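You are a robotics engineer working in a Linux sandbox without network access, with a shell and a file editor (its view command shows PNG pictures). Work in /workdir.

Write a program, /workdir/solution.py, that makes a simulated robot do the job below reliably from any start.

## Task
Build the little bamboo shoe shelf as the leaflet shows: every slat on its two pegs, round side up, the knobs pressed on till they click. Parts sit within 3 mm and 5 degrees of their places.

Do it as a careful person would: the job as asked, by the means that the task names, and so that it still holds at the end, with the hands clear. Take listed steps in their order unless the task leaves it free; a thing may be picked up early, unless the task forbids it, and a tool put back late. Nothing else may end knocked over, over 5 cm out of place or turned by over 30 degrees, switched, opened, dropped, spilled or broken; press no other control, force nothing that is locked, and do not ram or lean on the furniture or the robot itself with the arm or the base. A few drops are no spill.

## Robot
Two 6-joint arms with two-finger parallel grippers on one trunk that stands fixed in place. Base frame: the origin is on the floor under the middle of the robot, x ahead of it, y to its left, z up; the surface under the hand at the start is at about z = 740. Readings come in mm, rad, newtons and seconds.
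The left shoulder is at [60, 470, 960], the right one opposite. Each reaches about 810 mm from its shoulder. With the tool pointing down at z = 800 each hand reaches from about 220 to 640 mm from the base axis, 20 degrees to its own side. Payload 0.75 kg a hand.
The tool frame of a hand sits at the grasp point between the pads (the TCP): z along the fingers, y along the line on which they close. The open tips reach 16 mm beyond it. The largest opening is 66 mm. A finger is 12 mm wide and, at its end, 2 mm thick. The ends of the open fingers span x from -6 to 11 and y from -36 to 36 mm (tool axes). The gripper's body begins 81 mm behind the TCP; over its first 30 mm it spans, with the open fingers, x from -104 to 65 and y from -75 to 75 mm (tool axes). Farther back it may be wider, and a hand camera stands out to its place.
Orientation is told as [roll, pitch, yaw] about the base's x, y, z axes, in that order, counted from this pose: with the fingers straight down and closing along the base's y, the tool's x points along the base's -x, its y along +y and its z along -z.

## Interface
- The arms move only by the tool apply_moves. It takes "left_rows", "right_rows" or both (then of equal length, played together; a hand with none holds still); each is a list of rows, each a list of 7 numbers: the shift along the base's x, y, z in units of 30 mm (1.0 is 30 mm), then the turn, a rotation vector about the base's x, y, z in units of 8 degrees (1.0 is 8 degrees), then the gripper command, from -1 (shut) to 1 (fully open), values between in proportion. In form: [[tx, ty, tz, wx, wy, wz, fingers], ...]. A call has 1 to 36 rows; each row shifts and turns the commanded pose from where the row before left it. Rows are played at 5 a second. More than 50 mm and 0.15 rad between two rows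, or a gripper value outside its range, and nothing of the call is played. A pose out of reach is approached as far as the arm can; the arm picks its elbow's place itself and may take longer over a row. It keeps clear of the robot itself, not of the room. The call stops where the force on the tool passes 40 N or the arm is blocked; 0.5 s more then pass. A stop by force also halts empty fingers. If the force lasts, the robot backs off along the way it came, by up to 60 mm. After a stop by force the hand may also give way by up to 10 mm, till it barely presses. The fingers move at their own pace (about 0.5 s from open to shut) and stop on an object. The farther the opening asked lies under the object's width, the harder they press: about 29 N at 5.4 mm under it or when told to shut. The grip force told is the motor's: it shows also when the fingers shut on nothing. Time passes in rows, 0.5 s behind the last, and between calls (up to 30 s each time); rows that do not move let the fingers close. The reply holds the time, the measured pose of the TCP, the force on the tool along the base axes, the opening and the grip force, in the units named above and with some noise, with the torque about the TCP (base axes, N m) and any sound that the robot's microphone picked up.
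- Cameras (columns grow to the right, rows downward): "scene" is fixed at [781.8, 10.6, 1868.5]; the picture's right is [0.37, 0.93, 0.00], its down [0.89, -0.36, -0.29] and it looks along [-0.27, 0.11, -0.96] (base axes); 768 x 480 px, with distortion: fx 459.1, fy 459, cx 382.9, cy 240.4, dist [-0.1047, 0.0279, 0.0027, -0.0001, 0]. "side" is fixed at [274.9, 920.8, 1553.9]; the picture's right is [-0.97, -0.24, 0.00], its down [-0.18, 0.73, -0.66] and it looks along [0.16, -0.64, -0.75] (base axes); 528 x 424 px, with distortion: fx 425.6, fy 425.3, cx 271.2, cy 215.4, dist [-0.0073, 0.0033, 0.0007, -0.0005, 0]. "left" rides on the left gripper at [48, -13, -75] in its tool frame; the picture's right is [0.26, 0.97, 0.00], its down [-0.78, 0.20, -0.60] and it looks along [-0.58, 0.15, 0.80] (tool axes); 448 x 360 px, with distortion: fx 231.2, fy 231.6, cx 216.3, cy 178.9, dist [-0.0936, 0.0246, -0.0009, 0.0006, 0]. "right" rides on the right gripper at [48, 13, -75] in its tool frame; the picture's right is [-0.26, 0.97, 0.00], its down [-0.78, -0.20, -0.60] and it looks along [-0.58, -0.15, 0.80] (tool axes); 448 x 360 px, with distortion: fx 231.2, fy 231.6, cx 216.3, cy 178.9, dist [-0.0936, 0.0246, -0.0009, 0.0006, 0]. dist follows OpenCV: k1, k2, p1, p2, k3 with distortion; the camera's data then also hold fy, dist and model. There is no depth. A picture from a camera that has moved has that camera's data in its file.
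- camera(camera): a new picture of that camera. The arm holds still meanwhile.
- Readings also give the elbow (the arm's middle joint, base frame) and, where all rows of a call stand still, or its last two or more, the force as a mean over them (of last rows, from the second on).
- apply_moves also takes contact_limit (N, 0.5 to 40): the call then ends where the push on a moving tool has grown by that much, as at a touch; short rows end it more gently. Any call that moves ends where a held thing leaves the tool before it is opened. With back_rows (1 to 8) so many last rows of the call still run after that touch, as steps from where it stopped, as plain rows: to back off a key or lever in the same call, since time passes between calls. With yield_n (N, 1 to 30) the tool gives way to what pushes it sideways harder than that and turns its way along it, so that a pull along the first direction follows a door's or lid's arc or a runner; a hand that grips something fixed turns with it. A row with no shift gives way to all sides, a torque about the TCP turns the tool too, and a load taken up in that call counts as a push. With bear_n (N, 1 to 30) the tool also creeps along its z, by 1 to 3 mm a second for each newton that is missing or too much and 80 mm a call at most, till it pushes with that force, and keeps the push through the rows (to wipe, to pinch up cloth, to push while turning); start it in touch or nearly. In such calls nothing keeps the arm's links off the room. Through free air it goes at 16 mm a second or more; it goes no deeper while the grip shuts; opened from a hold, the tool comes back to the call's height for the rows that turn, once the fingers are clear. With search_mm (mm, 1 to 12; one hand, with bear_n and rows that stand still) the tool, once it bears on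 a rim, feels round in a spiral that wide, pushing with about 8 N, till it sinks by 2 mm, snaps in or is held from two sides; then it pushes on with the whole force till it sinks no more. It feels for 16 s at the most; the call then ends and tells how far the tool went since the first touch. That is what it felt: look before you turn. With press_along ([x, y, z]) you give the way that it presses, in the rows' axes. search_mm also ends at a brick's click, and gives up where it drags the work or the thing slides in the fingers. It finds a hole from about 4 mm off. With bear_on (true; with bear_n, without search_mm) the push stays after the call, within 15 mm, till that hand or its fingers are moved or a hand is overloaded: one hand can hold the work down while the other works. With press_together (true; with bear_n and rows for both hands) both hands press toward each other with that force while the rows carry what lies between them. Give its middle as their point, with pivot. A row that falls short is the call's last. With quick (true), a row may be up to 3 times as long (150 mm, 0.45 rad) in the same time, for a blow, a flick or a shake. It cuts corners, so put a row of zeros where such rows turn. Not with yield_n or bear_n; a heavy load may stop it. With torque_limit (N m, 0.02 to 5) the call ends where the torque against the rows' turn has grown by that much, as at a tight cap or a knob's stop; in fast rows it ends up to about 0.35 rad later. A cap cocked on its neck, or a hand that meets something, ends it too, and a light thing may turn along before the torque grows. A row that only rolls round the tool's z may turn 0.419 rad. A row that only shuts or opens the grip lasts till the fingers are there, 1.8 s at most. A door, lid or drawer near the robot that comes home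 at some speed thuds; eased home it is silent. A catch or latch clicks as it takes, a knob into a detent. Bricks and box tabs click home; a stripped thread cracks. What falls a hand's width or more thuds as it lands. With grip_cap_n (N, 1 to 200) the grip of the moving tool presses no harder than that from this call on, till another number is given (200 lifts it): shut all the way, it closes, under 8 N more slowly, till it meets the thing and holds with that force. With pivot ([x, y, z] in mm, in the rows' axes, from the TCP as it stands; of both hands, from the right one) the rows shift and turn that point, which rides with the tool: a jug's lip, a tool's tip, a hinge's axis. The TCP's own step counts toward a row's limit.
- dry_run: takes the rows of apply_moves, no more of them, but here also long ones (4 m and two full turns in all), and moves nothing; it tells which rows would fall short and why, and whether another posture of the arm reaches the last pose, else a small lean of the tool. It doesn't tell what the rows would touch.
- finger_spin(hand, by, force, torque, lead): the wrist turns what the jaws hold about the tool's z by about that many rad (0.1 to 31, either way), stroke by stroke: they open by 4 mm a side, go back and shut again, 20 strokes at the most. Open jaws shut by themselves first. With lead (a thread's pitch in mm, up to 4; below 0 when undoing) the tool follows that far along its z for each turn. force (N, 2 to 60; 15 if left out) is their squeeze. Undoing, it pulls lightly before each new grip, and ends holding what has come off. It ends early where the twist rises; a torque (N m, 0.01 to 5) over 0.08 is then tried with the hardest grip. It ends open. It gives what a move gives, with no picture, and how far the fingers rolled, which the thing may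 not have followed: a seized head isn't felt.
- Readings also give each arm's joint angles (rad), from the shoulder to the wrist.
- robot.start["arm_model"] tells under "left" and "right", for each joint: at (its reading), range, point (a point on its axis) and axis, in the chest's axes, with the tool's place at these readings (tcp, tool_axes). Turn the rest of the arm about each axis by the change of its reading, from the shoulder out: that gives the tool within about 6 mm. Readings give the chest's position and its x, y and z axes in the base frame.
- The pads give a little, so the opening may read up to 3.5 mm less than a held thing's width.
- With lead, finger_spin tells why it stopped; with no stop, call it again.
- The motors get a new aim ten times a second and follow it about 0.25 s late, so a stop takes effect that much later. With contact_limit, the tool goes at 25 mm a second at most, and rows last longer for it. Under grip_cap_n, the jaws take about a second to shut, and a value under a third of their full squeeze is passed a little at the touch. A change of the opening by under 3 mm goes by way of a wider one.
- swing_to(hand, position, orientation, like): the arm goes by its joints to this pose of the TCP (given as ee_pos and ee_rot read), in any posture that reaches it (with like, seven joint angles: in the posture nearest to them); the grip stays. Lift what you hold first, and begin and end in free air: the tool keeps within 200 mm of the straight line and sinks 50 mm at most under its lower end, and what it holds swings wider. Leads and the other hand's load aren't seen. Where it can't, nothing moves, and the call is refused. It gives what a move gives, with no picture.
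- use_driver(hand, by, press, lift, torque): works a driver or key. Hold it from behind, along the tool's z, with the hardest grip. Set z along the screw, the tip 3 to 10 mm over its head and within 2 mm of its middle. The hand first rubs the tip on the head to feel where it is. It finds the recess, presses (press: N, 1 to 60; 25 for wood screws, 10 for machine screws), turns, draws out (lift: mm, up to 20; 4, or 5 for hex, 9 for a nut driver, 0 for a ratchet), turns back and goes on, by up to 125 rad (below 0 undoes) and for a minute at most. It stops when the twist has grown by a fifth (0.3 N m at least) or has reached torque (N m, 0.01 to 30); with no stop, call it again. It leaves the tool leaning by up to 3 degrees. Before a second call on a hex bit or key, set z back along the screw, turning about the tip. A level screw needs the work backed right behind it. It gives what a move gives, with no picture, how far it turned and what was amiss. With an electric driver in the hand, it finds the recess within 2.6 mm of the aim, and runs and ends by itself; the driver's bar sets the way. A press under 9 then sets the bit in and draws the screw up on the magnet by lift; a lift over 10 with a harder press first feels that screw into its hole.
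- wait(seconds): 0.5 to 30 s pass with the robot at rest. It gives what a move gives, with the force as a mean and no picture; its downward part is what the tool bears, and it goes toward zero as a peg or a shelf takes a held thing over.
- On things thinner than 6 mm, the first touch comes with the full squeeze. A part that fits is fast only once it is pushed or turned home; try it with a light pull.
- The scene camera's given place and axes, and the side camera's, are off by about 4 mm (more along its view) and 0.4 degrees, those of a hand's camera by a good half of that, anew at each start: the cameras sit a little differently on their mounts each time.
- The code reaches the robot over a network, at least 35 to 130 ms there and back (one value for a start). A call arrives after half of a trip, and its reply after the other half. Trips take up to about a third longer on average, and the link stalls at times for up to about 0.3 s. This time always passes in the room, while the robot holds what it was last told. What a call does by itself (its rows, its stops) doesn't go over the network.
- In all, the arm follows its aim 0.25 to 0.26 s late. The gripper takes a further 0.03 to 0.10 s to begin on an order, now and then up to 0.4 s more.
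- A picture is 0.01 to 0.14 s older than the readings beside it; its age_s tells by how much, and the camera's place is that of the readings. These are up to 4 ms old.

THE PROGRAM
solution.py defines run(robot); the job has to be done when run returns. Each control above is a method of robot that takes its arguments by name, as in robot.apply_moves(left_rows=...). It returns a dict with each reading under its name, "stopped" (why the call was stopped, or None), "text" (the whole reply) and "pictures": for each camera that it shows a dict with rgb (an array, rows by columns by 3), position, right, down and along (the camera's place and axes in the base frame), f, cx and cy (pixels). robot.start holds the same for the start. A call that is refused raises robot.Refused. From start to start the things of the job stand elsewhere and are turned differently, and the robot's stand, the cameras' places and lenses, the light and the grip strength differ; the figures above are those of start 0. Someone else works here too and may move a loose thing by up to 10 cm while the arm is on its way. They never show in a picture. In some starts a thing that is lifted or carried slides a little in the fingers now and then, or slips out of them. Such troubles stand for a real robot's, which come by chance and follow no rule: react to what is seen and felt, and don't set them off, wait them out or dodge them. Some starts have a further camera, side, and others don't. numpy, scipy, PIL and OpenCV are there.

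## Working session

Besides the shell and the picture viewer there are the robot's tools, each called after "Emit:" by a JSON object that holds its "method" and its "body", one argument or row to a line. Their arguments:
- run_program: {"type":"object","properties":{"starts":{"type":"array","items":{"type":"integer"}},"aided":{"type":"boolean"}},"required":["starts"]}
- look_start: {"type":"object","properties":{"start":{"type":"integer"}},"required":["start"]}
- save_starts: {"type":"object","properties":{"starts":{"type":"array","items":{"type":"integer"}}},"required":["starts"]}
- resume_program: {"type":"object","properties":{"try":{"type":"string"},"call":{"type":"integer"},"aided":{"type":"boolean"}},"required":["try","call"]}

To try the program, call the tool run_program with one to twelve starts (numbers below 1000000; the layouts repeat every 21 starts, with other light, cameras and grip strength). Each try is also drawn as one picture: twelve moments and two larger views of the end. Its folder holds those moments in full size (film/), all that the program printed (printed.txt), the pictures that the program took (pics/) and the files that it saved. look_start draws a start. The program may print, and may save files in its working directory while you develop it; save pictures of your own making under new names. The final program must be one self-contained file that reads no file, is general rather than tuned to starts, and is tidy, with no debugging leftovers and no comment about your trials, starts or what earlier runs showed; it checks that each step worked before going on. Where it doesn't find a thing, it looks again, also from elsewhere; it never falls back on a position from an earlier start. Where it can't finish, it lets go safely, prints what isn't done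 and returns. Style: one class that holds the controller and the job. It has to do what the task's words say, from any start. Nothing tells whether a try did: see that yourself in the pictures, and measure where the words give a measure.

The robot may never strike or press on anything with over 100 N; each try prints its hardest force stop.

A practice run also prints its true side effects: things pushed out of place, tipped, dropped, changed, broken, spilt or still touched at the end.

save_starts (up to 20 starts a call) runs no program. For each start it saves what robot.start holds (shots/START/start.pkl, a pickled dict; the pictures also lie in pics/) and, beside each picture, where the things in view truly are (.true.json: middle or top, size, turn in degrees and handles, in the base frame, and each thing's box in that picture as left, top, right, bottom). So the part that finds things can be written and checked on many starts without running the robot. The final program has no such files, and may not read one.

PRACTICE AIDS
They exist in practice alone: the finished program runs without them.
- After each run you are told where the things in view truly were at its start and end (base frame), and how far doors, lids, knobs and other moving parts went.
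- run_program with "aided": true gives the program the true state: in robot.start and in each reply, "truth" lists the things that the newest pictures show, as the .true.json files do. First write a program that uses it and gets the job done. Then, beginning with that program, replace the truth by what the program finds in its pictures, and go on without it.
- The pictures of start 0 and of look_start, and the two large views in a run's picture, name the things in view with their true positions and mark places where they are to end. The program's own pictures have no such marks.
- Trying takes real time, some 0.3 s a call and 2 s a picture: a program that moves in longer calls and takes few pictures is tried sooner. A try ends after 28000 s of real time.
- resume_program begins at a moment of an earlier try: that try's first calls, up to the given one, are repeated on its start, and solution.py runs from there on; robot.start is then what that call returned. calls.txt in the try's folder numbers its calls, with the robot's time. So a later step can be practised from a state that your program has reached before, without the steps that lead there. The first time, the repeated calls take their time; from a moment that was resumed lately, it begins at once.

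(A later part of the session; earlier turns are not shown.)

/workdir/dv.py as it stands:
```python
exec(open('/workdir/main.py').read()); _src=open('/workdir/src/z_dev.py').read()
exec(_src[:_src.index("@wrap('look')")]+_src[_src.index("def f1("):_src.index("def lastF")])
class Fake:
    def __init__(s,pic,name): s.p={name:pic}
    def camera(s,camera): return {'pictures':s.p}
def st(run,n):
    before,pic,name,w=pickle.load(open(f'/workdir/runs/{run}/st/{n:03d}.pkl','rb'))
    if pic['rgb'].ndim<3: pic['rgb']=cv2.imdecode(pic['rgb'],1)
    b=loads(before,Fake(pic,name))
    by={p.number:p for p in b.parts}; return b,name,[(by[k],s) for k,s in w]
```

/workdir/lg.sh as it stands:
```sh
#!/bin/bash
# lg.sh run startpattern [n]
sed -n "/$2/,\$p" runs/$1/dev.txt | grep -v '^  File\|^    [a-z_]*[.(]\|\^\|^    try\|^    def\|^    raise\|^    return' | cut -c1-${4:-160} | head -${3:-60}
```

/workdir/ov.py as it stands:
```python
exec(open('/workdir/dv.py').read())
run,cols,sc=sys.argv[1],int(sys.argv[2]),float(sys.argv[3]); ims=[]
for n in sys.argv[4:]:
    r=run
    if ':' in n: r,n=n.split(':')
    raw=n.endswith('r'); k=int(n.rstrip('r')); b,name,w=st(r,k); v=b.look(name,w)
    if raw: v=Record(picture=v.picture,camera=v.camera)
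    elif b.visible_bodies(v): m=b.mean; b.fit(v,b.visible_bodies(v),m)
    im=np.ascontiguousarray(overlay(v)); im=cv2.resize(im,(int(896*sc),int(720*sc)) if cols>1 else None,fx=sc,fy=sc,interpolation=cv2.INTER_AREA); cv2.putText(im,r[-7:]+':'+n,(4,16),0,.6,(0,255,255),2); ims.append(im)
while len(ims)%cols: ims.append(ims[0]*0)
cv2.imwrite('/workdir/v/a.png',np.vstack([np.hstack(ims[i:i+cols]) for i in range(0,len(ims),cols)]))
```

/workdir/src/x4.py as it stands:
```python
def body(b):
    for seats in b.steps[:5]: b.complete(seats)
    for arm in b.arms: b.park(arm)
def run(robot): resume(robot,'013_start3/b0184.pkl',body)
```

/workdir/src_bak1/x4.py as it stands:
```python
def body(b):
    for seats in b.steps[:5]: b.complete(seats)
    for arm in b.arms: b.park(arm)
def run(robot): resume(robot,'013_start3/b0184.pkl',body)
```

```bash
cd /workdir; ./lg.sh 015_start11 'PICK c482' 75 170
```

```text
PICK c482 knob41 at [584 -136 740] right cost 0.7 tcp [8 0 19] tilt -24 skew 0 lean 0 t2238
   travel right c482-484 q[0.62 0.75 1.32 -0.19 0.71 -2.67] left [4.0 3.0 18.3][1.4 -2.2 0.1]
  look#164 c485 right agree 0.84 n7 knob41:0.80/0.80/50 1.8s
   sight moved [0.0 0.1 0.0][0.0 -0.0 0.2]
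    to c486 [13.0 5.7 -2.4][1.4 -2.2 0.7] left [-0.5 1.2 0.4][0.2 0.1 -0.1] F[-12 -8 2]
  look#165 c487 right agree 0.74 n6 knob41:0.87/0.78/47 knob42:0.29/0.29/28 1.8s
   sight moved [-0.1 -0.0 0.0][-0.0 -0.0 0.3]
    to c488 [11.9 4.7 -28.9][0.2 0.0 0.2] left [2.4 1.5 -1.2][-0.5 -0.0 0.2] F[-13 -9 3]
    to c489 [2.4 1.5 -1.2][-0.5 -0.0 0.2] left [1.3 -1.2 2.1][0.0 -0.0 -0.1] F[-14 -11 3]
    to c490 [1.3 -1.2 2.1][0.0 -0.0 -0.1] left [-2.1 0.3 -1.2][-0.0 -0.2 0.4] F[-4 -3 -5]
   opening 0 c491 -> 22.5 33.4
    to c492 [0.0 0.0 40.0][0.0 0.0 0.0] left [-0.7 1.5 2.5][0.2 -0.1 0.1] F[-2 -1 -6]
  look#166 c493 right agree 0.87 n6 knob41:0.83/0.63/46 0.3s
   load moved [1.4 0.5 -2.6][0.2 0.3 0.0] open 22.5
PUT c493 knob41 frame[-68 -145 163] cost 0.0
   travel right c493-494 q[1.07 0.37 1.43 -0.31 1.11 -2.22] left [-2.6 -3.0 -4.3][0.4 0.9 -0.4]
  look#167 c495 right agree 0.91 n13 frame23:0.99/0.98/155 knob41:0.73/0.50/45 1.2s
   load moved [1.0 0.3 -1.3][0.2 2.2 -0.9] open 22.5
    to c496 [-2.6 -2.6 -20.2][-0.1 3.2 -1.4] left [-0.2 -0.7 -2.7][-0.5 -0.0 0.6] F[1 3 5]
  look#168 c497 right agree 0.93 n12 frame23:1.00/1.00/126 knob41:0.63/0.44/46 1.2s
   load moved [-0.0 0.1 -0.1][-0.1 -0.8 -0.1] open 22.5
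    ease c497-498 [-0.4 -0.5 -10.6]>[0.1 -0.8 -0.1][0.1 0.5 -0.4]
  look#169 c499 right agree 0.95 n12 frame23:1.00/1.00/110 knob41:0.62/0.50/45 1.1s
   load moved [-0.1 0.9 -2.7][-1.0 -9.8 -0.2] open 22.5
    ease c499-503 [0.1 0.0 -3.8]>[-0.1 -1.1 -3.4][-0.9 0.3 -3.4][-0.3 -0.4 -3.3][-0.6 -0.5 -3.2][-0.4 0.3 -0.0]
  look#170 c504 right agree 0.90 n16 frame23:0.98/0.97/161 knob41:0.63/0.52/52 1.3s
   load moved [-2.3 -1.5 1.7][3.4 -3.7 1.4] open 22.5
    ease c504-506 [0.2 -1.0 -1.2]>[2.9 2.4 10.6][-0.8 -0.3 -1.4][-0.0 -0.1 -0.0]
  look#171 c507 right agree 0.92 n15 frame23:0.97/0.94/166 knob41:0.73/0.65/52 0.6s
   load moved [0.2 -0.1 -0.5][0.9 -0.4 0.0] open 22.5
    to c508 [-0.3 -0.4 -11.0][-0.6 -0.5 -0.5] left [-0.7 -2.2 -9.3][-0.7 0.9 -0.4] F[1 2 12]
  look#172 c509 right agree 0.93 n17 frame23:0.98/0.97/164 knob41:0.71/0.70/52 0.6s
   load moved [0.4 -0.2 -0.1][0.7 -0.4 -0.2] open 22.2
   SEAT off [1.5 2.9 22.2] F[1 2 12]
    to c510 [0.0 0.0 4.8][0.0 0.0 0.0] left [1.4 1.6 4.6][0.6 -0.6 0.0] F[-1 -4 -4]
  look#173 c511 right agree 0.91 n15 frame23:0.98/0.96/165 knob41:0.74/0.68/50 0.5s
   load moved [0.2 -0.0 -0.4][0.1 0.3 0.4] open 22.1
    ease c511-514 [-0.3 -0.9 -0.9]>[0.5 1.2 9.1][-0.7 -1.2 -0.2][0.7 -0.4 0.2][-0.2 0.1 0.1]
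  look#174 c515 right agree 0.91 n15 frame23:0.97/0.94/162 knob41:0.75/0.68/51 0.5s
   load moved [-0.0 0.0 0.0][-0.1 0.0 0.0] open 22.1
    to c516 [1.2 -0.2 -8.8][-0.1 0.1 0.2] left [-0.5 1.5 0.1][0.2 -0.3 0.1] F[1 3 4]
  !! 517 {'heard': 'snap'}
    to c517 [-0.5 1.5 -13.9][0.2 -0.3 0.1] left [-1.0 -1.2 -7.8][-0.9 0.8 0.2] F[1 2 11]
  look#175 c518 right agree 0.89 n15 frame23:0.98/0.96/167 knob41:0.80/0.80/51 0.4s
   load moved [0.3 0.1 -0.5][0.7 0.7 0.2] open 22.1
   SEAT off [0.3 1.5 6.4] F[1 2 11]
   SEAT off [0.6 1.9 6.3] F[0 2 12]
   SEAT off [2.9 3.4 6.1] F[1 3 16]
   SEAT off [6.3 4.8 6.0] F[1 2 22]
   SEAT off [10.7 6.3 1.5] F[0 -2 29]
  !! 523 {'heard': 'pop'}
   opening 34 c523 -> 32.4 0.1
    to c524 [-35.3 -6.9 41.6][0.0 0.0 0.0] left [13.1 8.4 46.2][4.6 -3.9 -0.1] F[5 9 -1]
  look#176 c525 right agree 0.72 n12 rail30:0.48/0.28/157 slat35:0.52/0.46/29 knob41:0.57/0.39/56 2.5s
   sight moved [0.1 0.4 -0.9][4.4 -2.8 -1.2] seat [-0.8 0.8 -0.8][4.4 -2.8 -1.2]
PICK c525 knob42 at [637 -152 740] right cost 1.4 tcp [-3 0 22] tilt 32 skew 0 lean 0 t2487
   travel right c525-526 q[0.48 0.80 1.28 0.10 0.53 -0.14] left [-0.6 6.2 7.0][-2.1 5.7 -3.0]
  look#177 c527 right agree 0.91 n3 knob42:0.91/0.71/57 0.3s
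   sight moved [0.0 0.0 0.0][0.0 -0.0 0.6]
    to c528 [8.7 12.4 -13.2][-2.2 5.6 -2.4] left [0.7 0.1 2.2][0.4 -0.1 -0.6] F[-15 -9 2]
  look#178 c529 right agree 0.93 n3 knob42:0.93/0.75/61 0.2s
   sight moved [-0.0 0.0 0.0][0.0 -0.0 -0.0]
    to c530 [15.1 9.1 -24.9][0.4 -0.1 -0.7] left [0.9 -1.1 1.9][0.1 0.0 -0.2] F[-17 -10 4]
   opening 0 c531 -> 21.4 33.4
    to c532 [0.0 0.0 40.0][0.0 0.0 0.0] left [-1.6 -0.5 0.6][-0.0 0.3 0.0] F[18 9 -6]
  look#179 c533 right agree 1.00 n3 knob42:0.58/0.50/62 0.8s
   load moved [-0.8 0.0 -0.8][0.2 -0.1 -0.0] open 21.4
PUT c533 knob42 frame[68 -145 163] cost 0.4
   travel right c533-534 q[0.63 0.63 1.03 0.47 1.13 -0.94] left [-2.1 -3.0 -2.7][-1.3 -1.0 -0.6]
  look#180 c535 right agree 0.89 n12 frame23:0.87/0.85/52 knob42:0.46/0.39/63 1.1s
   load moved [0.1 0.0 -0.2][0.0 -0.3 0.0] open 21.4
TROUBLE 535 the held knob can't be made out
    to c536 [0.0 0.0 40.0][0.0 0.0 0.0] left [-1.3 0.0 4.3][0.3 -0.4 0.6] F[-17 -11 -6]
   travel right c536-538 q[-1.35 -0.30 1.75 0.00 1.69 0.00] left [-2.3 -2.3 -20.1][1.3 -1.1 -0.9]
  look#181 c539 scene agree 0.92 n17 holder24:0.50/0.48/108 knob41:0.47/0.47/19 0.4s
```

```bash
cd /workdir; for s in 11 14 15 16 17 18 20; do awk '/^PUT/{p=($3~/rail/)} p&&/SEAT|seat \[/' runs/015_start$s/dev.txt | sed 's/.*seat \[/   seat [/' | tr '\n' ' '; echo; done; for s in 11 14 15 16 17 18 20; do echo == $s; awk '/^PUT/{p=($3~/knob/)} p&&/SEAT|seat \[|heard/' runs/015_start$s/dev.txt | sed 's/.*seat \[/   seat [/;s/SEAT off//' | tr -s ' ' | tr '\n' ' '; echo; done; python3 ov.py 015_start11 3 .6 166 169 170 175 176 180
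```

```text
   seat [0.4 -0.5 0.1][0.2 -0.0 0.0]    seat [0.4 -0.5 0.1][0.2 -0.0 0.0]    SEAT off [0.1 -1.9 3.2 0.2 -1.9 3.8] F[9 -6 10]    seat [-1.9 0.1 0.5][0.9 -0.4 -0.1]    SEAT off [-0.2 -1.8 4.0 0.2 -1.8 3.9] F[5 -4 12]    seat [-1.3 0.4 0.5][0.7 -0.3 -0.2] 
   seat [-0.1 -1.5 0.0][-0.0 0.1 -0.0]    seat [-0.2 -1.9 0.1][0.0 0.1 0.0]    SEAT off [-2.0 -0.4 2.2 -2.6 -0.4 -0.6] F[2 -1 5]    seat [-0.8 0.3 0.2][0.1 -0.0 0.2]    SEAT off [0.5 -0.9 4.0 0.1 -0.9 3.3] F[3 -1 9]    seat [0.4 1.0 0.4][0.5 -0.5 -0.2] 
   SEAT off [0.2 0.5 2.8 0.7 0.5 3.8] F[2 3 10]    seat [0.8 1.2 0.5][0.4 -0.1 0.1]    SEAT off [1.4 1.4 15.0 2.2 1.0 30.9] F[4 0 10]    SEAT off [-2.3 1.3 1.9 -1.7 1.3 -1.9] F[4 1 5]    seat [-0.3 -0.2 0.0][-0.2 -0.1 -0.0] 
   SEAT off [-0.9 -4.3 4.3 -2.4 -4.2 1.7] F[10 -4 13]    seat [0.2 -1.3 0.5][-0.2 -0.3 -0.1]    SEAT off [-1.3 -0.5 1.6 0.1 -0.6 2.7] F[-1 2 6]    seat [-1.0 0.4 0.3][0.4 -0.5 -0.3] 
   seat [0.7 -2.2 0.2][0.3 -0.2 -0.0]    seat [0.6 -2.3 0.3][0.3 -0.2 0.0]    SEAT off [-0.9 -1.1 -5.8 0.1 -1.4 5.6] F[8 -5 11]    seat [1.0 -0.2 0.4][0.5 0.0 -0.2]    SEAT off [2.1 -0.1 3.2 0.0 -0.2 2.7] F[7 -8 13]    seat [-0.7 1.0 0.2][0.3 -0.5 0.1] 
   SEAT off [1.5 0.7 1.9 1.7 0.7 3.1] F[2 -2 8]    seat [0.0 0.9 0.2][0.8 -0.9 0.0]    SEAT off [0.8 0.2 2.0 -0.2 0.3 2.9] F[5 -4 12]    seat [-0.3 0.6 0.4][0.7 -0.3 -0.2] 
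   seat [0.4 -1.9 0.1][0.2 -0.3 0.0]    seat [0.4 -2.1 0.2][0.2 -0.3 -0.0]    SEAT off [-0.6 1.6 2.7 -0.1 1.6 2.9] F[7 4 9]    seat [-1.1 0.6 0.3][-0.5 -0.0 -0.1]    SEAT off [2.3 1.1 3.0 -0.4 1.3 3.5] F[7 9 14]    seat [-0.9 -0.5 0.4][-0.7 -0.3 -0.1] 
== 11
 [1.5 2.9 22.2] F[1 2 12]  !! 517 {'heard': 'snap'}  [0.3 1.5 6.4] F[1 2 11]  [0.6 1.9 6.3] F[0 2 12]  [2.9 3.4 6.1] F[1 3 16]  [6.3 4.8 6.0] F[1 2 22]  [10.7 6.3 1.5] F[0 -2 29]  !! 523 {'heard': 'pop'}  seat [-0.8 0.8 -0.8][4.4 -2.8 -1.2]  !! 587 {'heard': 'snap'}  [1.1 1.9 7.2] F[10 8 13]  [1.1 2.1 7.2] F[8 5 12]  [1.8 3.6 5.1] F[10 7 17]  [2.8 5.5 4.9] F[9 6 22]  [5.4 7.8 4.2] F[8 4 31]  !! 593 {'heard': 'pop'} 
== 14
 !! 465 {'heard': 'snap'}  [0.8 1.8 6.3] F[6 12 16]  [0.9 1.4 6.2] F[3 8 12]  [1.5 1.8 4.7] F[5 11 17]  [3.5 2.9 4.4] F[5 11 23]  [6.8 4.5 3.5] F[4 10 31]  !! 471 {'right hand out of reach, approached as far as the arm can': "row 1 (row 1: the arm can't take that pose from this posture; short by 0.0 mm and 0.087 rad)", 'heard': 'pop'} 
== 15

== 16
 !! 355 {'heard': 'snap'}  [1.7 1.9 7.2] F[4 6 12]  [1.9 1.8 7.1] F[3 4 11]  [3.5 3.8 6.7] F[4 4 16]  [4.9 5.9 3.0] F[1 1 20]  [6.6 8.2 2.8] F[0 -2 30]  !! 361 {'heard': 'pop'}  seat [-4.5 1.0 -6.7][-0.5 4.9 0.5]  !! 388 {'heard': 'snap'}  [0.0 0.5 5.0] F[1 1 9]  [1.6 1.8 5.0] F[1 2 11]  [2.4 3.0 5.0] F[5 6 17]  [3.6 5.0 0.8] F[5 5 21]  [5.3 8.0 -5.2] F[4 3 29]  !! 394 {'heard': 'pop'}  seat [0.5 0.5 9.3][0.0 1.8 1.3]  !! 408 {'heard': 'snap'}  [1.4 2.9 8.8] F[2 2 11]  [0.4 2.7 9.6] F[5 4 13]  [1.5 2.5 26.4] F[3 1 17]  [0.2 -0.7 21.7] F[3 3 25]  [3.6 1.9 23.4] F[4 4 29]  [1.6 0.7 25.4] F[2 3 34]  !! 479 {'stopped': 'stopped in row 11 (right hand): the force on the tool passed its limit at 40 N (the readings are from after the stop); the commanded pose is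 now the measured one', 'heard': 'pop', 'stops so far': '1, the hardest at 40 N', 'stopped in row 11 (right hand)': 'the force on the tool passed its limit at 40 N (the readings are from after the stop); the commanded pose is now the measured one'}  [3.3 0.8 25.9] F[4 5 28]  !! 505 {'heard': 'thud', 'stops so far': '2, the hardest at 40 N'}  [1.1 1.0 0.5] F[1 3 5]  [1.7 1.1 -33.9] F[1 2 4]  [-3.1 5.1 -72.5] F[-1 1 7]  [-4.8 7.8 -120.4] F[-5 1 10]  [-5.2 14.0 -123.1] F[-16 -11 28] 
== 17
 !! 395 {'heard': 'snap'}  [2.2 -0.4 4.1] F[2 2 9]  [3.1 -0.4 2.3] F[2 1 10]  [4.4 0.3 1.3] F[3 1 15]  [5.3 0.6 1.1] F[3 0 21]  [7.1 1.4 0.8] F[2 -3 29]  !! 421 {'heard': 'pop'}  !! 424 {'heard': 'thud, thud'}  [0.5 1.1 -0.1] F[0 2 4]  [0.9 0.2 -35.9] F[1 1 4]  [1.2 -0.5 -99.3] F[1 2 4]  [4.8 4.6 -129.3] F[-0 -0 12]  [9.0 9.0 -132.0] F[-6 -6 28]  [-1.0 -0.6 0.2] F[1 -0 4]  [-1.5 -1.5 -35.4] F[2 0 4]  [-0.9 -1.0 -97.3] F[2 1 4]  [3.7 4.2 -100.2] F[-5 -6 20]  [22.6 3.4 -114.7] F[-2 -6 26] 
== 18
 seat [0.3 -1.2 0.1][0.2 -0.2 0.1]  seat [0.2 -1.2 0.2][0.2 -0.2 0.1]  [1.3 0.9 6.7] F[2 2 10]  !! 496 {'heard': 'snap'}  [1.0 1.4 5.6] F[0 2 11]  [2.2 3.4 5.2] F[3 5 16]  [4.0 5.5 4.8] F[3 4 22]  [7.2 7.6 2.6] F[2 1 30]  !! 500 {'heard': 'pop'}  seat [-5.8 -0.8 -9.8][-3.6 2.0 0.6]  !! 523 {'heard': 'snap'}  [-6.1 2.4 20.0] F[-10 -15 24] 
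== 20
 !! 379 {'heard': 'snap'}  [0.2 0.5 4.8] F[3 4 15]  [0.1 0.4 4.8] F[1 2 12]  [0.5 1.3 3.7] F[2 3 17]  [2.2 3.4 0.5] F[0 1 22]  [3.0 4.9 0.3] F[-0 -0 32] 
```

View /workdir/v/a.png

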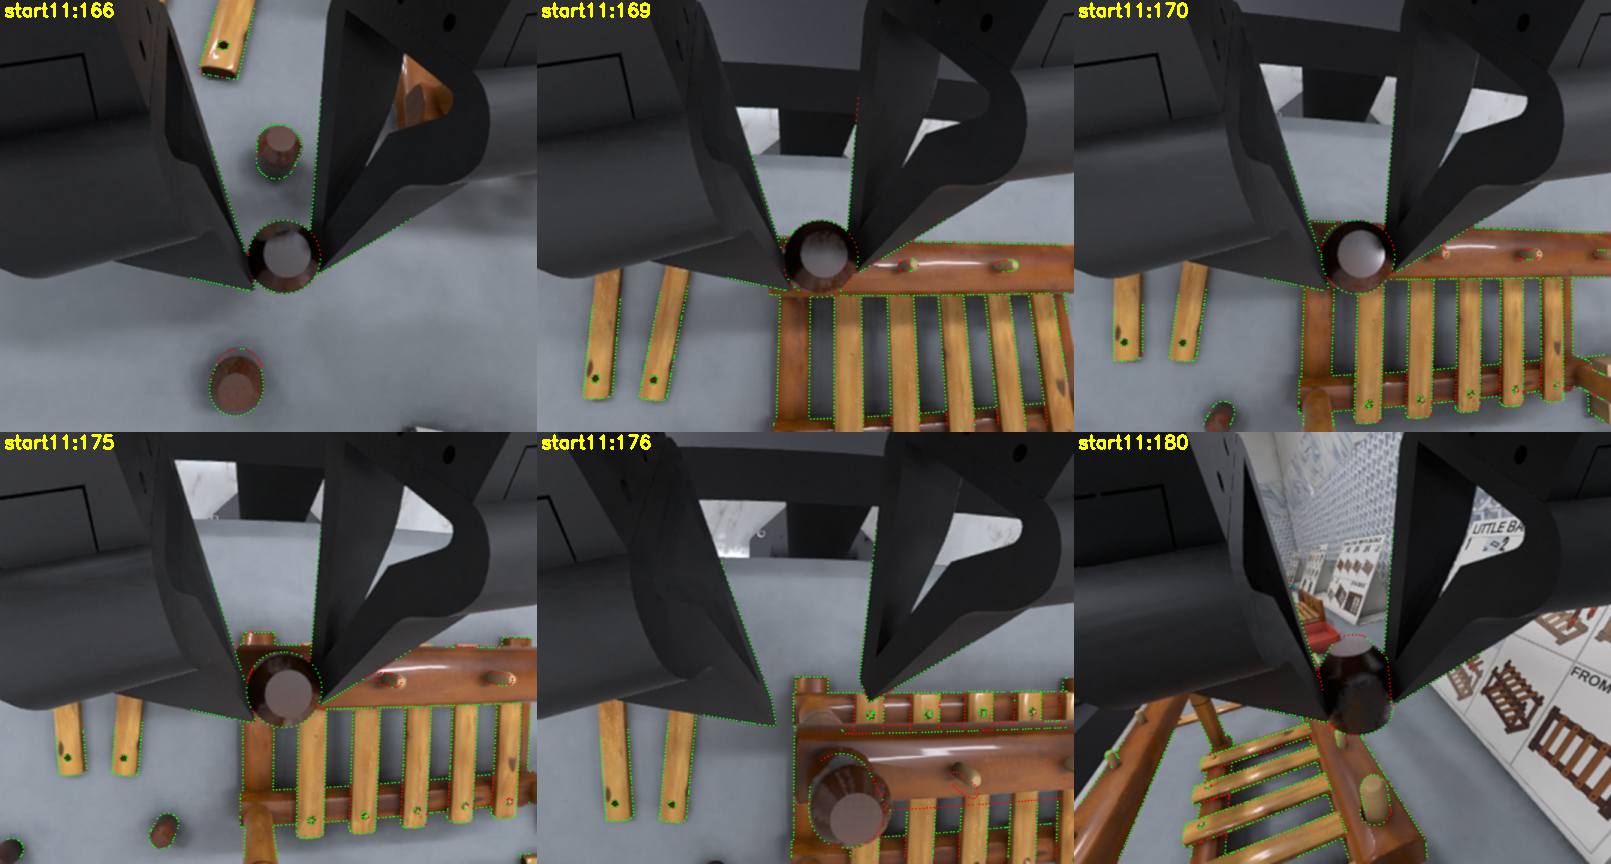

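```bash
cd /workdir && ls && wc -l src/*.py && cat mk.sh rs.sh && cat src/a_geometry.py
```

```text
__pycache__
ba0.py
ba1.pkl
ba1.py
core.py
dv.py
e.py
lg.sh
lib0.py
main.py
mk.sh
mont.py
ov.py
pics
rs.sh
runs
shots
sm.py
solution.py
src
src_bak1
start0
sub.py
t1.py
t10.py
t11.py
t12.py
t13.py
t14.py
t15.py
t16.py
t17.py
t18.py
t19.py
t2.py
t20.py
t21.py
t22.py
t23.py
t24.py
t25.py
t26.py
t27.py
t3.py
t30.py
t31.py
t32.py
t33.py
t34.py
t35.py
t36.py
t37.py
t4.py
t5.py
t6.pkl
t6.py
t7.py
t8.py
t9.py
v
vis.py
  294 src/a_geometry.py
  226 src/b_vision.py
  305 src/c_state.py
   91 src/d_motion.py
   82 src/e_survey.py
  191 src/f_plan.py
  317 src/g_job.py
   13 src/x1.py
    2 src/x2.py
   15 src/x3.py
    4 src/x4.py
  110 src/z_dev.py
 1650 total
#!/bin/bash
cd /workdir/src; cat [a-h]_*.py > ../main.py; cat ../main.py z_dev.py $1 > ../solution.py; python3 -m py_compile ../solution.py
#!/bin/bash
cat > src/x4.py <<EOT
def body(b):
    for seats in b.steps[:${2:-5}]: b.complete(seats)
    for arm in b.arms: b.park(arm)
def run(robot): resume(robot,'$1',body)
EOT
./mk.sh x4.py
"""Builds the little bamboo shoe shelf with two soft arms.

The arms' readings are too rough for pegs and holes, so every picture is compared, edge by edge,
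with models of the parts. One Kalman filter keeps the poses of the parts, the mounts of the cameras
and the errors of the arms. Lengths are in mm, angles in rad, poses are 4 x 4 matrices.
"""
from itertools import product
from types import SimpleNamespace as Record

import cv2
import numpy as np
from numpy.linalg import inv, norm, solve
from scipy.ndimage import gaussian_filter1d
from scipy.spatial import ConvexHull
from scipy.spatial.transform import Rotation

X, Y, Z = range(3)
DEG = np.pi / 180
TABLE_Z = 740.0

# A part's origin is the middle of its underside. Slats run along x, rails along y, posts along z.
RAIL_X, HOLE_Y, PEG_PITCH = 68.0, 145.0, 50.0
FRAME_TOP, RAIL_TOP, SLAT_TOP, PEG_LENGTH = 35.6, 19.8, 8.4, 10.3
POST_FOOT, POST_SHOULDER, POST_LENGTH = 18.0, 125.7, 163.5
HOLDER_PITCH, HOLDER_TOP = 56.0, 25.0
WIDTH = {"slat": 23.4, "rail": 26.5, "post": 23.1, "knob": 22.5}
MARKS = {"slat": [(-RAIL_X, 0, 0), (RAIL_X, 0, 0)], "rail": [(0, -HOLE_Y, 0), (0, HOLE_Y, 0)],
         "post": [(0, 0, 0)], "knob": [(0, 0, 0)]}

UPPER_ARM, ELBOW_OFFSET, FOREARM, HAND_LENGTH = 300.0, 59.5, 300.0, 199.7
STRAIGHT_ELBOW = np.arctan2(ELBOW_OFFSET, UPPER_ARM)
JOINT_LOW = np.array([-2.9, -1.4, STRAIGHT_ELBOW + 0.25, -2.9, 0.22, -2.98])
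JOINT_HIGH = np.array([2.9, 1.19, 2.9, 2.9, 2.13, 2.98])
JOINT_SLACK = np.array([0.06, 0.01, 0.06, 0.06, 0.05, 0.05])
FRICTION = np.array([3.3, 21, 6, 3, 4, 5]) / 1000
RUN_UP = np.array([4, 14, 9, 7, 7, 7]) / 1000
FULL_OPENING = 66.0


# ---------------------------------------------------------------- poses

def shift(x=0.0, y=0.0, z=0.0):
    """Translation; like most helpers here it also takes arrays and then gives a stack of poses."""
    pose = np.zeros(np.broadcast(x, y, z).shape + (4, 4)) + np.eye(4)
    pose[..., X, 3], pose[..., Y, 3], pose[..., Z, 3] = x, y, z
    return pose


def turn(axis, angle):
    pose = shift(np.zeros(np.shape(angle)))
    i, j = (axis + 1) % 3, (axis + 2) % 3
    pose[..., i, i] = pose[..., j, j] = np.cos(angle)
    pose[..., j, i], pose[..., i, j] = np.sin(angle), -np.sin(angle)
    return pose


def flat(x, y, yaw, z=TABLE_Z):
    return shift(x, y, z) @ turn(Z, yaw)


def heading(pose):
    return np.arctan2(pose[1, 0] - pose[0, 1], pose[0, 0] + pose[1, 1])


def apply(pose, points):
    return np.asarray(points, float) @ np.swapaxes(pose[..., :3, :3], -1, -2) + pose[..., None, :3, 3]


def nudge(pose, step):
    """Shifts a pose by step[:3] and turns it about its own origin by the rotation vector step[3:]."""
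    step = np.asarray(step, float)
    result = shift(*(pose[:3, 3] + step[..., :3]).T)
    result[..., :3, :3] = Rotation.from_rotvec(step[..., 3:]).as_matrix() @ pose[:3, :3]
    return result


def gap(goal, pose):
    """The step that nudges pose onto goal."""
    return np.r_[goal[:3, 3] - pose[:3, 3], Rotation.from_matrix(goal[:3, :3] @ pose[:3, :3].T).as_rotvec()]


def to_twist(point, axes=np.eye(3)):
    """Maps a small step, taken at a point in the given axes, to a twist about the base's origin."""
    return np.block([[axes, np.cross(point, axes.T).T], [np.zeros((3, 3)), axes]])


def unit(vectors):
    return vectors / norm(vectors, axis=-1, keepdims=True)


# ---------------------------------------------------------------- arm

def links(angles):
    """Frames of the six joints and of the tool, seen from the shoulder."""
    offsets = [shift(), shift(), shift(ELBOW_OFFSET, 0, UPPER_ARM), shift(z=FOREARM), shift(), shift()]
    frames = [shift()]
    for offset, axis, angle in zip(offsets, (Z, Y, Y, Z, Y, Z), np.moveaxis(angles, -1, 0)):
        frames.append(frames[-1] @ offset @ turn(axis, angle))
    return frames[1:] + [frames[-1] @ shift(z=HAND_LENGTH)]


def joint_angles(tool):
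    """Angles, elbow up, that give this tool pose as seen from the shoulder."""
    x, y, z = np.moveaxis(tool[..., :3, 3] - HAND_LENGTH * tool[..., :3, 2], -1, 0)
    upper = np.hypot(UPPER_ARM, ELBOW_OFFSET)
    bend = np.arccos(np.clip((x * x + y * y + z * z - upper ** 2 - FOREARM ** 2) / (2 * upper * FOREARM), -1, 1))
    waist = np.arctan2(y, x)
    lean = np.arctan2(np.hypot(x, y), z) - np.arctan2(FOREARM * np.sin(bend), upper + FOREARM * np.cos(bend))
    wrist = turn(Y, -lean - bend) @ turn(Z, -waist) @ tool
    return np.stack([waist, lean - STRAIGHT_ELBOW, bend + STRAIGHT_ELBOW,
                     np.arctan2(wrist[..., 1, 2], wrist[..., 0, 2]), np.arccos(np.clip(wrist[..., 2, 2], -1, 1)),
                     np.arctan2(wrist[..., 2, 1], -wrist[..., 2, 0])], -1)


def joint_axes(frames):
    return [frame[..., :3, axis] for frame, axis in zip(frames, (Z, Y, Y, Z, Y, Z))]


def gravity_torques(angles):
    """Rough torques (N m) that the arm's own weight puts on its joints."""
    frames = links(angles)
    places, axes = np.stack([frame[..., :3, 3] for frame in frames[:6]], -2), np.stack(joint_axes(frames), -2)
    centres = np.stack([places[..., 1:3, :].mean(-2), places[..., 2:4, :].mean(-2), places[..., 4, :],
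                        apply(frames[6], [[-10, 0, -85]])[..., 0, :]], -2)
    borne = 0.00981 * np.array([0.8, 0.8, 0.6, 0.55]) * (np.arange(6)[:, None] <= [1, 2, 4, 5])
    levers = borne @ centres - borne.sum(1)[:, None] * places
    return axes[..., Y] * levers[..., X] - axes[..., X] * levers[..., Y]


def hand_balls(side, opening):
    """Balls (x, y, z, radius, margin wanted) that cover a hand, in its tool frame."""
    finger = [(x, y, z, radius, 1) for xs, y, z, radius in (
        ((0, 8), 1, 15.5, 1), ((-1.5, 8.5), 2.6, 9, 2.2), ((-3, 8.5), 4.5, 2, 3.5), ((-4.5, 9), 6.5, -7, 4.5),
        ((-7, 10.5), 9, -19, 6), ((-12, 13), 13, -34, 9), ((-15, 18), 14, -56, 12)) for x in xs]
    balls = [(x, way * (y + opening / 2), z, radius, margin) for x, y, z, radius, margin in finger for way in (-1, 1)]
    balls += [(x, y, -91, 20, 5) for x in (-12, 12) for y in (-60, -30, 0, 30, 60)]
    balls += [(-82, 0, -103, 30, 5), (-50, 0, -100, 22, 5), (53, -13 * side, -82, 20, 5), (35, -13 * side, -98, 18, 5)]
    return np.array(balls + [(0, 0, z, 42, 8) for z in (-135, -168, -200)], float)


def ball_gaps(centres, radii, boxes):
    """Distance of each ball from the nearest of the boxes (pose, half size), up to 40."""
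    points = np.ascontiguousarray(centres.reshape(-1, 3).T, np.float32)
    nearest = np.full(points.shape[1], 1000, np.float32)
    low, high = points.min(1) - 40 - radii.max(), points.max(1) + 40 + radii.max()
    for pose, half in boxes:
        extent = np.abs(pose[:3, :3]) @ half
        if (pose[:3, 3] + extent > low).all() and (pose[:3, 3] - extent < high).all():
            back = inv(pose).astype(np.float32)
            beyond = np.abs(back[:3, :3] @ points + back[:3, 3:]) - half.astype(np.float32)[:, None]
            outside = np.sqrt(np.square(np.maximum(beyond, 0)).sum(0))
            nearest = np.minimum(nearest, outside + np.minimum(beyond.max(0), 0))
    return np.minimum(nearest.reshape(centres.shape[:-1]) - radii, 40)


# ---------------------------------------------------------------- ways to hold the parts

PAD = np.array([3.8, 0, 12.0])
FINGER_END = 16.5
BACK_OFF = 55.0


def grasp_table(kind):
    """Tool poses in the part's frame, as approached and as held once the jaws have squared the part up.

    A tilt turns the tool about its closing line; a skew or lean turns that line, for parts at the edge of reach.
    """
    options = {
        "slat": [*product(range(-60, 61, 15), (-36, -24, -12, 0, 12, 24, 33, 40), [0], [0]),
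                 *product(range(-60, 61, 30), (-36, 24, 33, 40), (-44, -32, -20, 20, 32, 44), [0])],
        "rail": [*product(range(-75, 76, 15), (-36, -24, -12, 0, 12, 24, 33, 40), [0], [0]),
                 *product(range(-75, 76, 25), (-36, 24, 33, 40), [0], (-18, -12, -6, 6, 12, 18))],
        "post": [*product([112], (-66, -56, -46, 0, 10, 19), [0], [0]), *product([95], (0, 12, 24), [0], [0]),
                 *product([78], (12, 24, 32), [0], [0])],
        "knob": [*product([10], (-36, -24, -12, 0, 12, 24, 32, 38), [0], [0]),
                 *product([15], (-42, 44, 48, 52, 56), [0], [0])],
    }[kind]
    offset, tilt, skew, lean = (np.array(options) * [1, DEG, DEG, DEG]).T
    opening = (WIDTH[kind] + 12 * np.abs(np.sin(skew))) / np.cos(skew) + 11
    down = turn(Y, np.pi - tilt)
    if kind in ("post", "knob"):
        held = approach = shift(z=offset) @ down @ shift(*-PAD)
        cost = np.square(tilt / 0.5) if kind == "knob" else np.square(tilt / 0.7) + (112 - offset) / 40
    else:
        spot = turn(Z, np.pi / 2 * (kind == "rail")) @ shift(offset, 0, 1.2 + 2 * (kind == "rail") + 5 * abs(np.sin(tilt)))
        tip = down @ shift(-PAD[X], 0, -FINGER_END)
        held = spot @ tip
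        approach = spot @ shift(z=opening / 2 * np.abs(np.sin(lean))) @ turn(Z, skew) @ turn(X, lean) @ tip
        cost = np.square(tilt / 0.45) + np.square((offset + 30 * (kind == "slat")) / 45)
        cost += 3 * ((skew != 0) | (lean != 0)) + np.square(skew / 0.4) + np.square(lean / 0.15)
    spins = turn(Z, np.arange(0, 360, {"post": 15, "knob": 7.5}.get(kind, 180)) * DEG)
    return Record(approach=approach, held=held, opening=opening, cost=cost, skew=skew, lean=lean, spins=spins)


# ---------------------------------------------------------------- models of the parts

TABLE, DARK, LIGHT, PEG, HOLE, POST, KNOB, BLOCK, FINGER = range(9)
COLOURS = np.array([(128, 128, 128), (125, 62, 27), (200, 142, 60), (167, 130, 77), (32, 20, 12),
                    (150, 88, 32), (62, 38, 30), (170, 132, 82), (34, 34, 34)], float)


def contrast(inner, outer):
    """Channel weights that best tell two colours apart under changing light; zeros if they look alike."""
    spread = sum(colour[:, :, None] * colour[:, None] for colour in (inner, outer)) / 16 + 64 * np.eye(3) + 64
    weights = solve(spread, (inner - outer)[..., None])[..., 0]
    strength = (weights * (inner - outer)).sum(1, keepdims=True)
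    return weights * (strength > 3) / np.maximum(strength, 3)


def lathe(profile, x=0.0, y=0.0, z=0.0, sides=16):
    stretch = 2 / (1 + np.cos(np.pi / sides))
    return np.array([(x + stretch * radius * np.cos(angle), y + stretch * radius * np.sin(angle), z + height)
                     for radius, height in profile for angle in np.arange(sides) * 2 * np.pi / sides])


def beam(profile, half_length, axis, across=0.0, z=0.0):
    points = np.array([(end * half_length, across + side * width, z + height)
                       for width, height in profile for side in (-1, 1) for end in (-1, 1)])
    return points if axis == X else points[:, [1, 0, 2]]


def rail_solids(x=0.0, z=0.0):
    profile = [(12.6, 0), (13.23, 0.64), (13.23, 13.5), (12.3, 16.2), (10.6, 17.3), (2, 19.6)]
    holes = [(lathe([(6.4, 19.5), (6.4, 19.7)], x, end * HOLE_Y, z, 20), HOLE) for end in (-1, 1)]
    pegs = [(lathe([(2.56, 18.6), (2.56, 28.1), (1.92, 30.15)], x, k * PEG_PITCH, z, 12), PEG) for k in range(-2, 3)]
    return [(beam(profile, 161.5, Y, x, z), DARK)] + holes + pegs


def finger_solids(way):
    blade = [(x, y, 16) for x in (-1.1, 8.7) for y in (0, 1.8)]
    blade += [(x, y, -38) for x in (-19.4, 20.5) for y in (4.7, 21.8)]
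    root = [(x, y, z) for x, z in ((22, -34), (30, -45), (30, -58), (24, -90), (-27, -90), (-27, -50), (-21, -34))
            for y in (4, 25)]
    return [(np.array(blade) * [1, way, 1], FINGER), (np.array(root, float) * [1, way, 1], None)]


def box_balls(centre, half):
    """Balls (x, y, z, radius, margin wanted) in a row along a box."""
    radius, way = np.median(half), np.eye(3)[half.argmax()]
    length = half.max() - radius
    return [(*(centre + way * at), radius, 2) for at in np.linspace(-length, length, 2 + int(length / 9))]


def model(solids, boxes=()):
    """A shape made of convex solids (corners, material), with points along all edges that may show.

    A solid without material only hides things. The boxes (centre, half size) are what the hands avoid.
    """
    shape = Record(solids=[], boxes=np.array(boxes, float).reshape(-1, 2, 3))
    samples = []
    for number, (corners, material) in enumerate(solids):
        hull = ConvexHull(corners)
        centre = (corners.min(0) + corners.max(0)) / 2
        shape.solids.append(Record(planes=np.unique(hull.equations.round(4), axis=0), corners=corners,
                                   centre=centre, radius=norm(corners - centre, axis=1).max(),
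                                   material=FINGER if material is None else material))
        normals, girth = hull.equations[:, :3], np.median(np.ptp(corners, axis=0))
        for face, corner in product(range(len(normals)), range(3)):
            other = hull.neighbors[face, corner]
            start, end = corners[np.delete(hull.simplices[face], corner)]
            length = norm(end - start)
            if material is not None and other > face and length > 0.5 and normals[face] @ normals[other] < 0.99999:
                count = max(1, round(length / 1.5))
                samples += [np.r_[start + (k + 0.5) / count * (end - start), (end - start) / length,
                                  normals[face], normals[other], number, material, girth] for k in range(count)]
    shape.samples, shape.balls = np.array(samples), np.array([ball for box in shape.boxes for ball in box_balls(*box)])
    return shape


def models():
    cross_bar = [(14, 0), (14.6, 0.64), (14.6, 11.2), (12.7, 13.2), (9.3, 14.1)]
    slat = [(11.7, 0), (11.7, 5.03), (10.05, 6.8), (7, 7.7), (2, 8.37)]
    post = [(lathe([(11.54, POST_FOOT), (11.54, POST_SHOULDER)], sides=24), POST),
            (lathe([(5.33, POST_SHOULDER - 1), (5.33, POST_LENGTH - 3.8), (3.76, POST_LENGTH)]), PEG),
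            (lathe([(3.76, 0), (5.33, 3.8), (5.33, POST_FOOT + 1)]), PEG)]
    return {
        "frame": model(rail_solids(-RAIL_X, 15.7) + rail_solids(RAIL_X, 15.7)
                       + [(beam(cross_bar, 93.7, X, end * HOLE_Y), DARK) for end in (-1, 1)],
                       [box for way in (-1, 1) for box in (((way * RAIL_X, 0, 18), (13.5, 162, 18)),
                                                           ((way * RAIL_X, 0, 41), (3, 103, 5)),
                                                           ((0, way * HOLE_Y, 8), (94, 15, 8)))]),
        "rail": model(rail_solids(), [((0, 0, 10), (13.3, 162, 10)), ((0, 0, 25), (3, 103, 5))]),
        "slat": model([(beam(slat, 84.8, X), LIGHT)]
                      + [(lathe([(3.33, 8.2), (3.33, 8.5)], end * RAIL_X), HOLE) for end in (-1, 1)],
                      [((0, 0, 4.2), (85, 11.7, 4.2))]),
        "post": model(post, [((0, 0, 72), (11.5, 11.5, 54)), ((0, 0, 82), (5.4, 5.4, 82))]),
        "knob": model([(lathe([(11.24, 0), (11.24, 19.8), (5.3, 27.8)], sides=24), KNOB)],
                      [((0, 0, 14), (11.2, 11.2, 14))]),
        "holder": model([(beam([(33.7, 0), (33.7, HOLDER_TOP)], 111, Y), BLOCK)], [((0, 0, 12.5), (34, 111, 12.5))]),
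        "finger-": model(finger_solids(-1)),
        "finger+": model(finger_solids(1)),
    }
```

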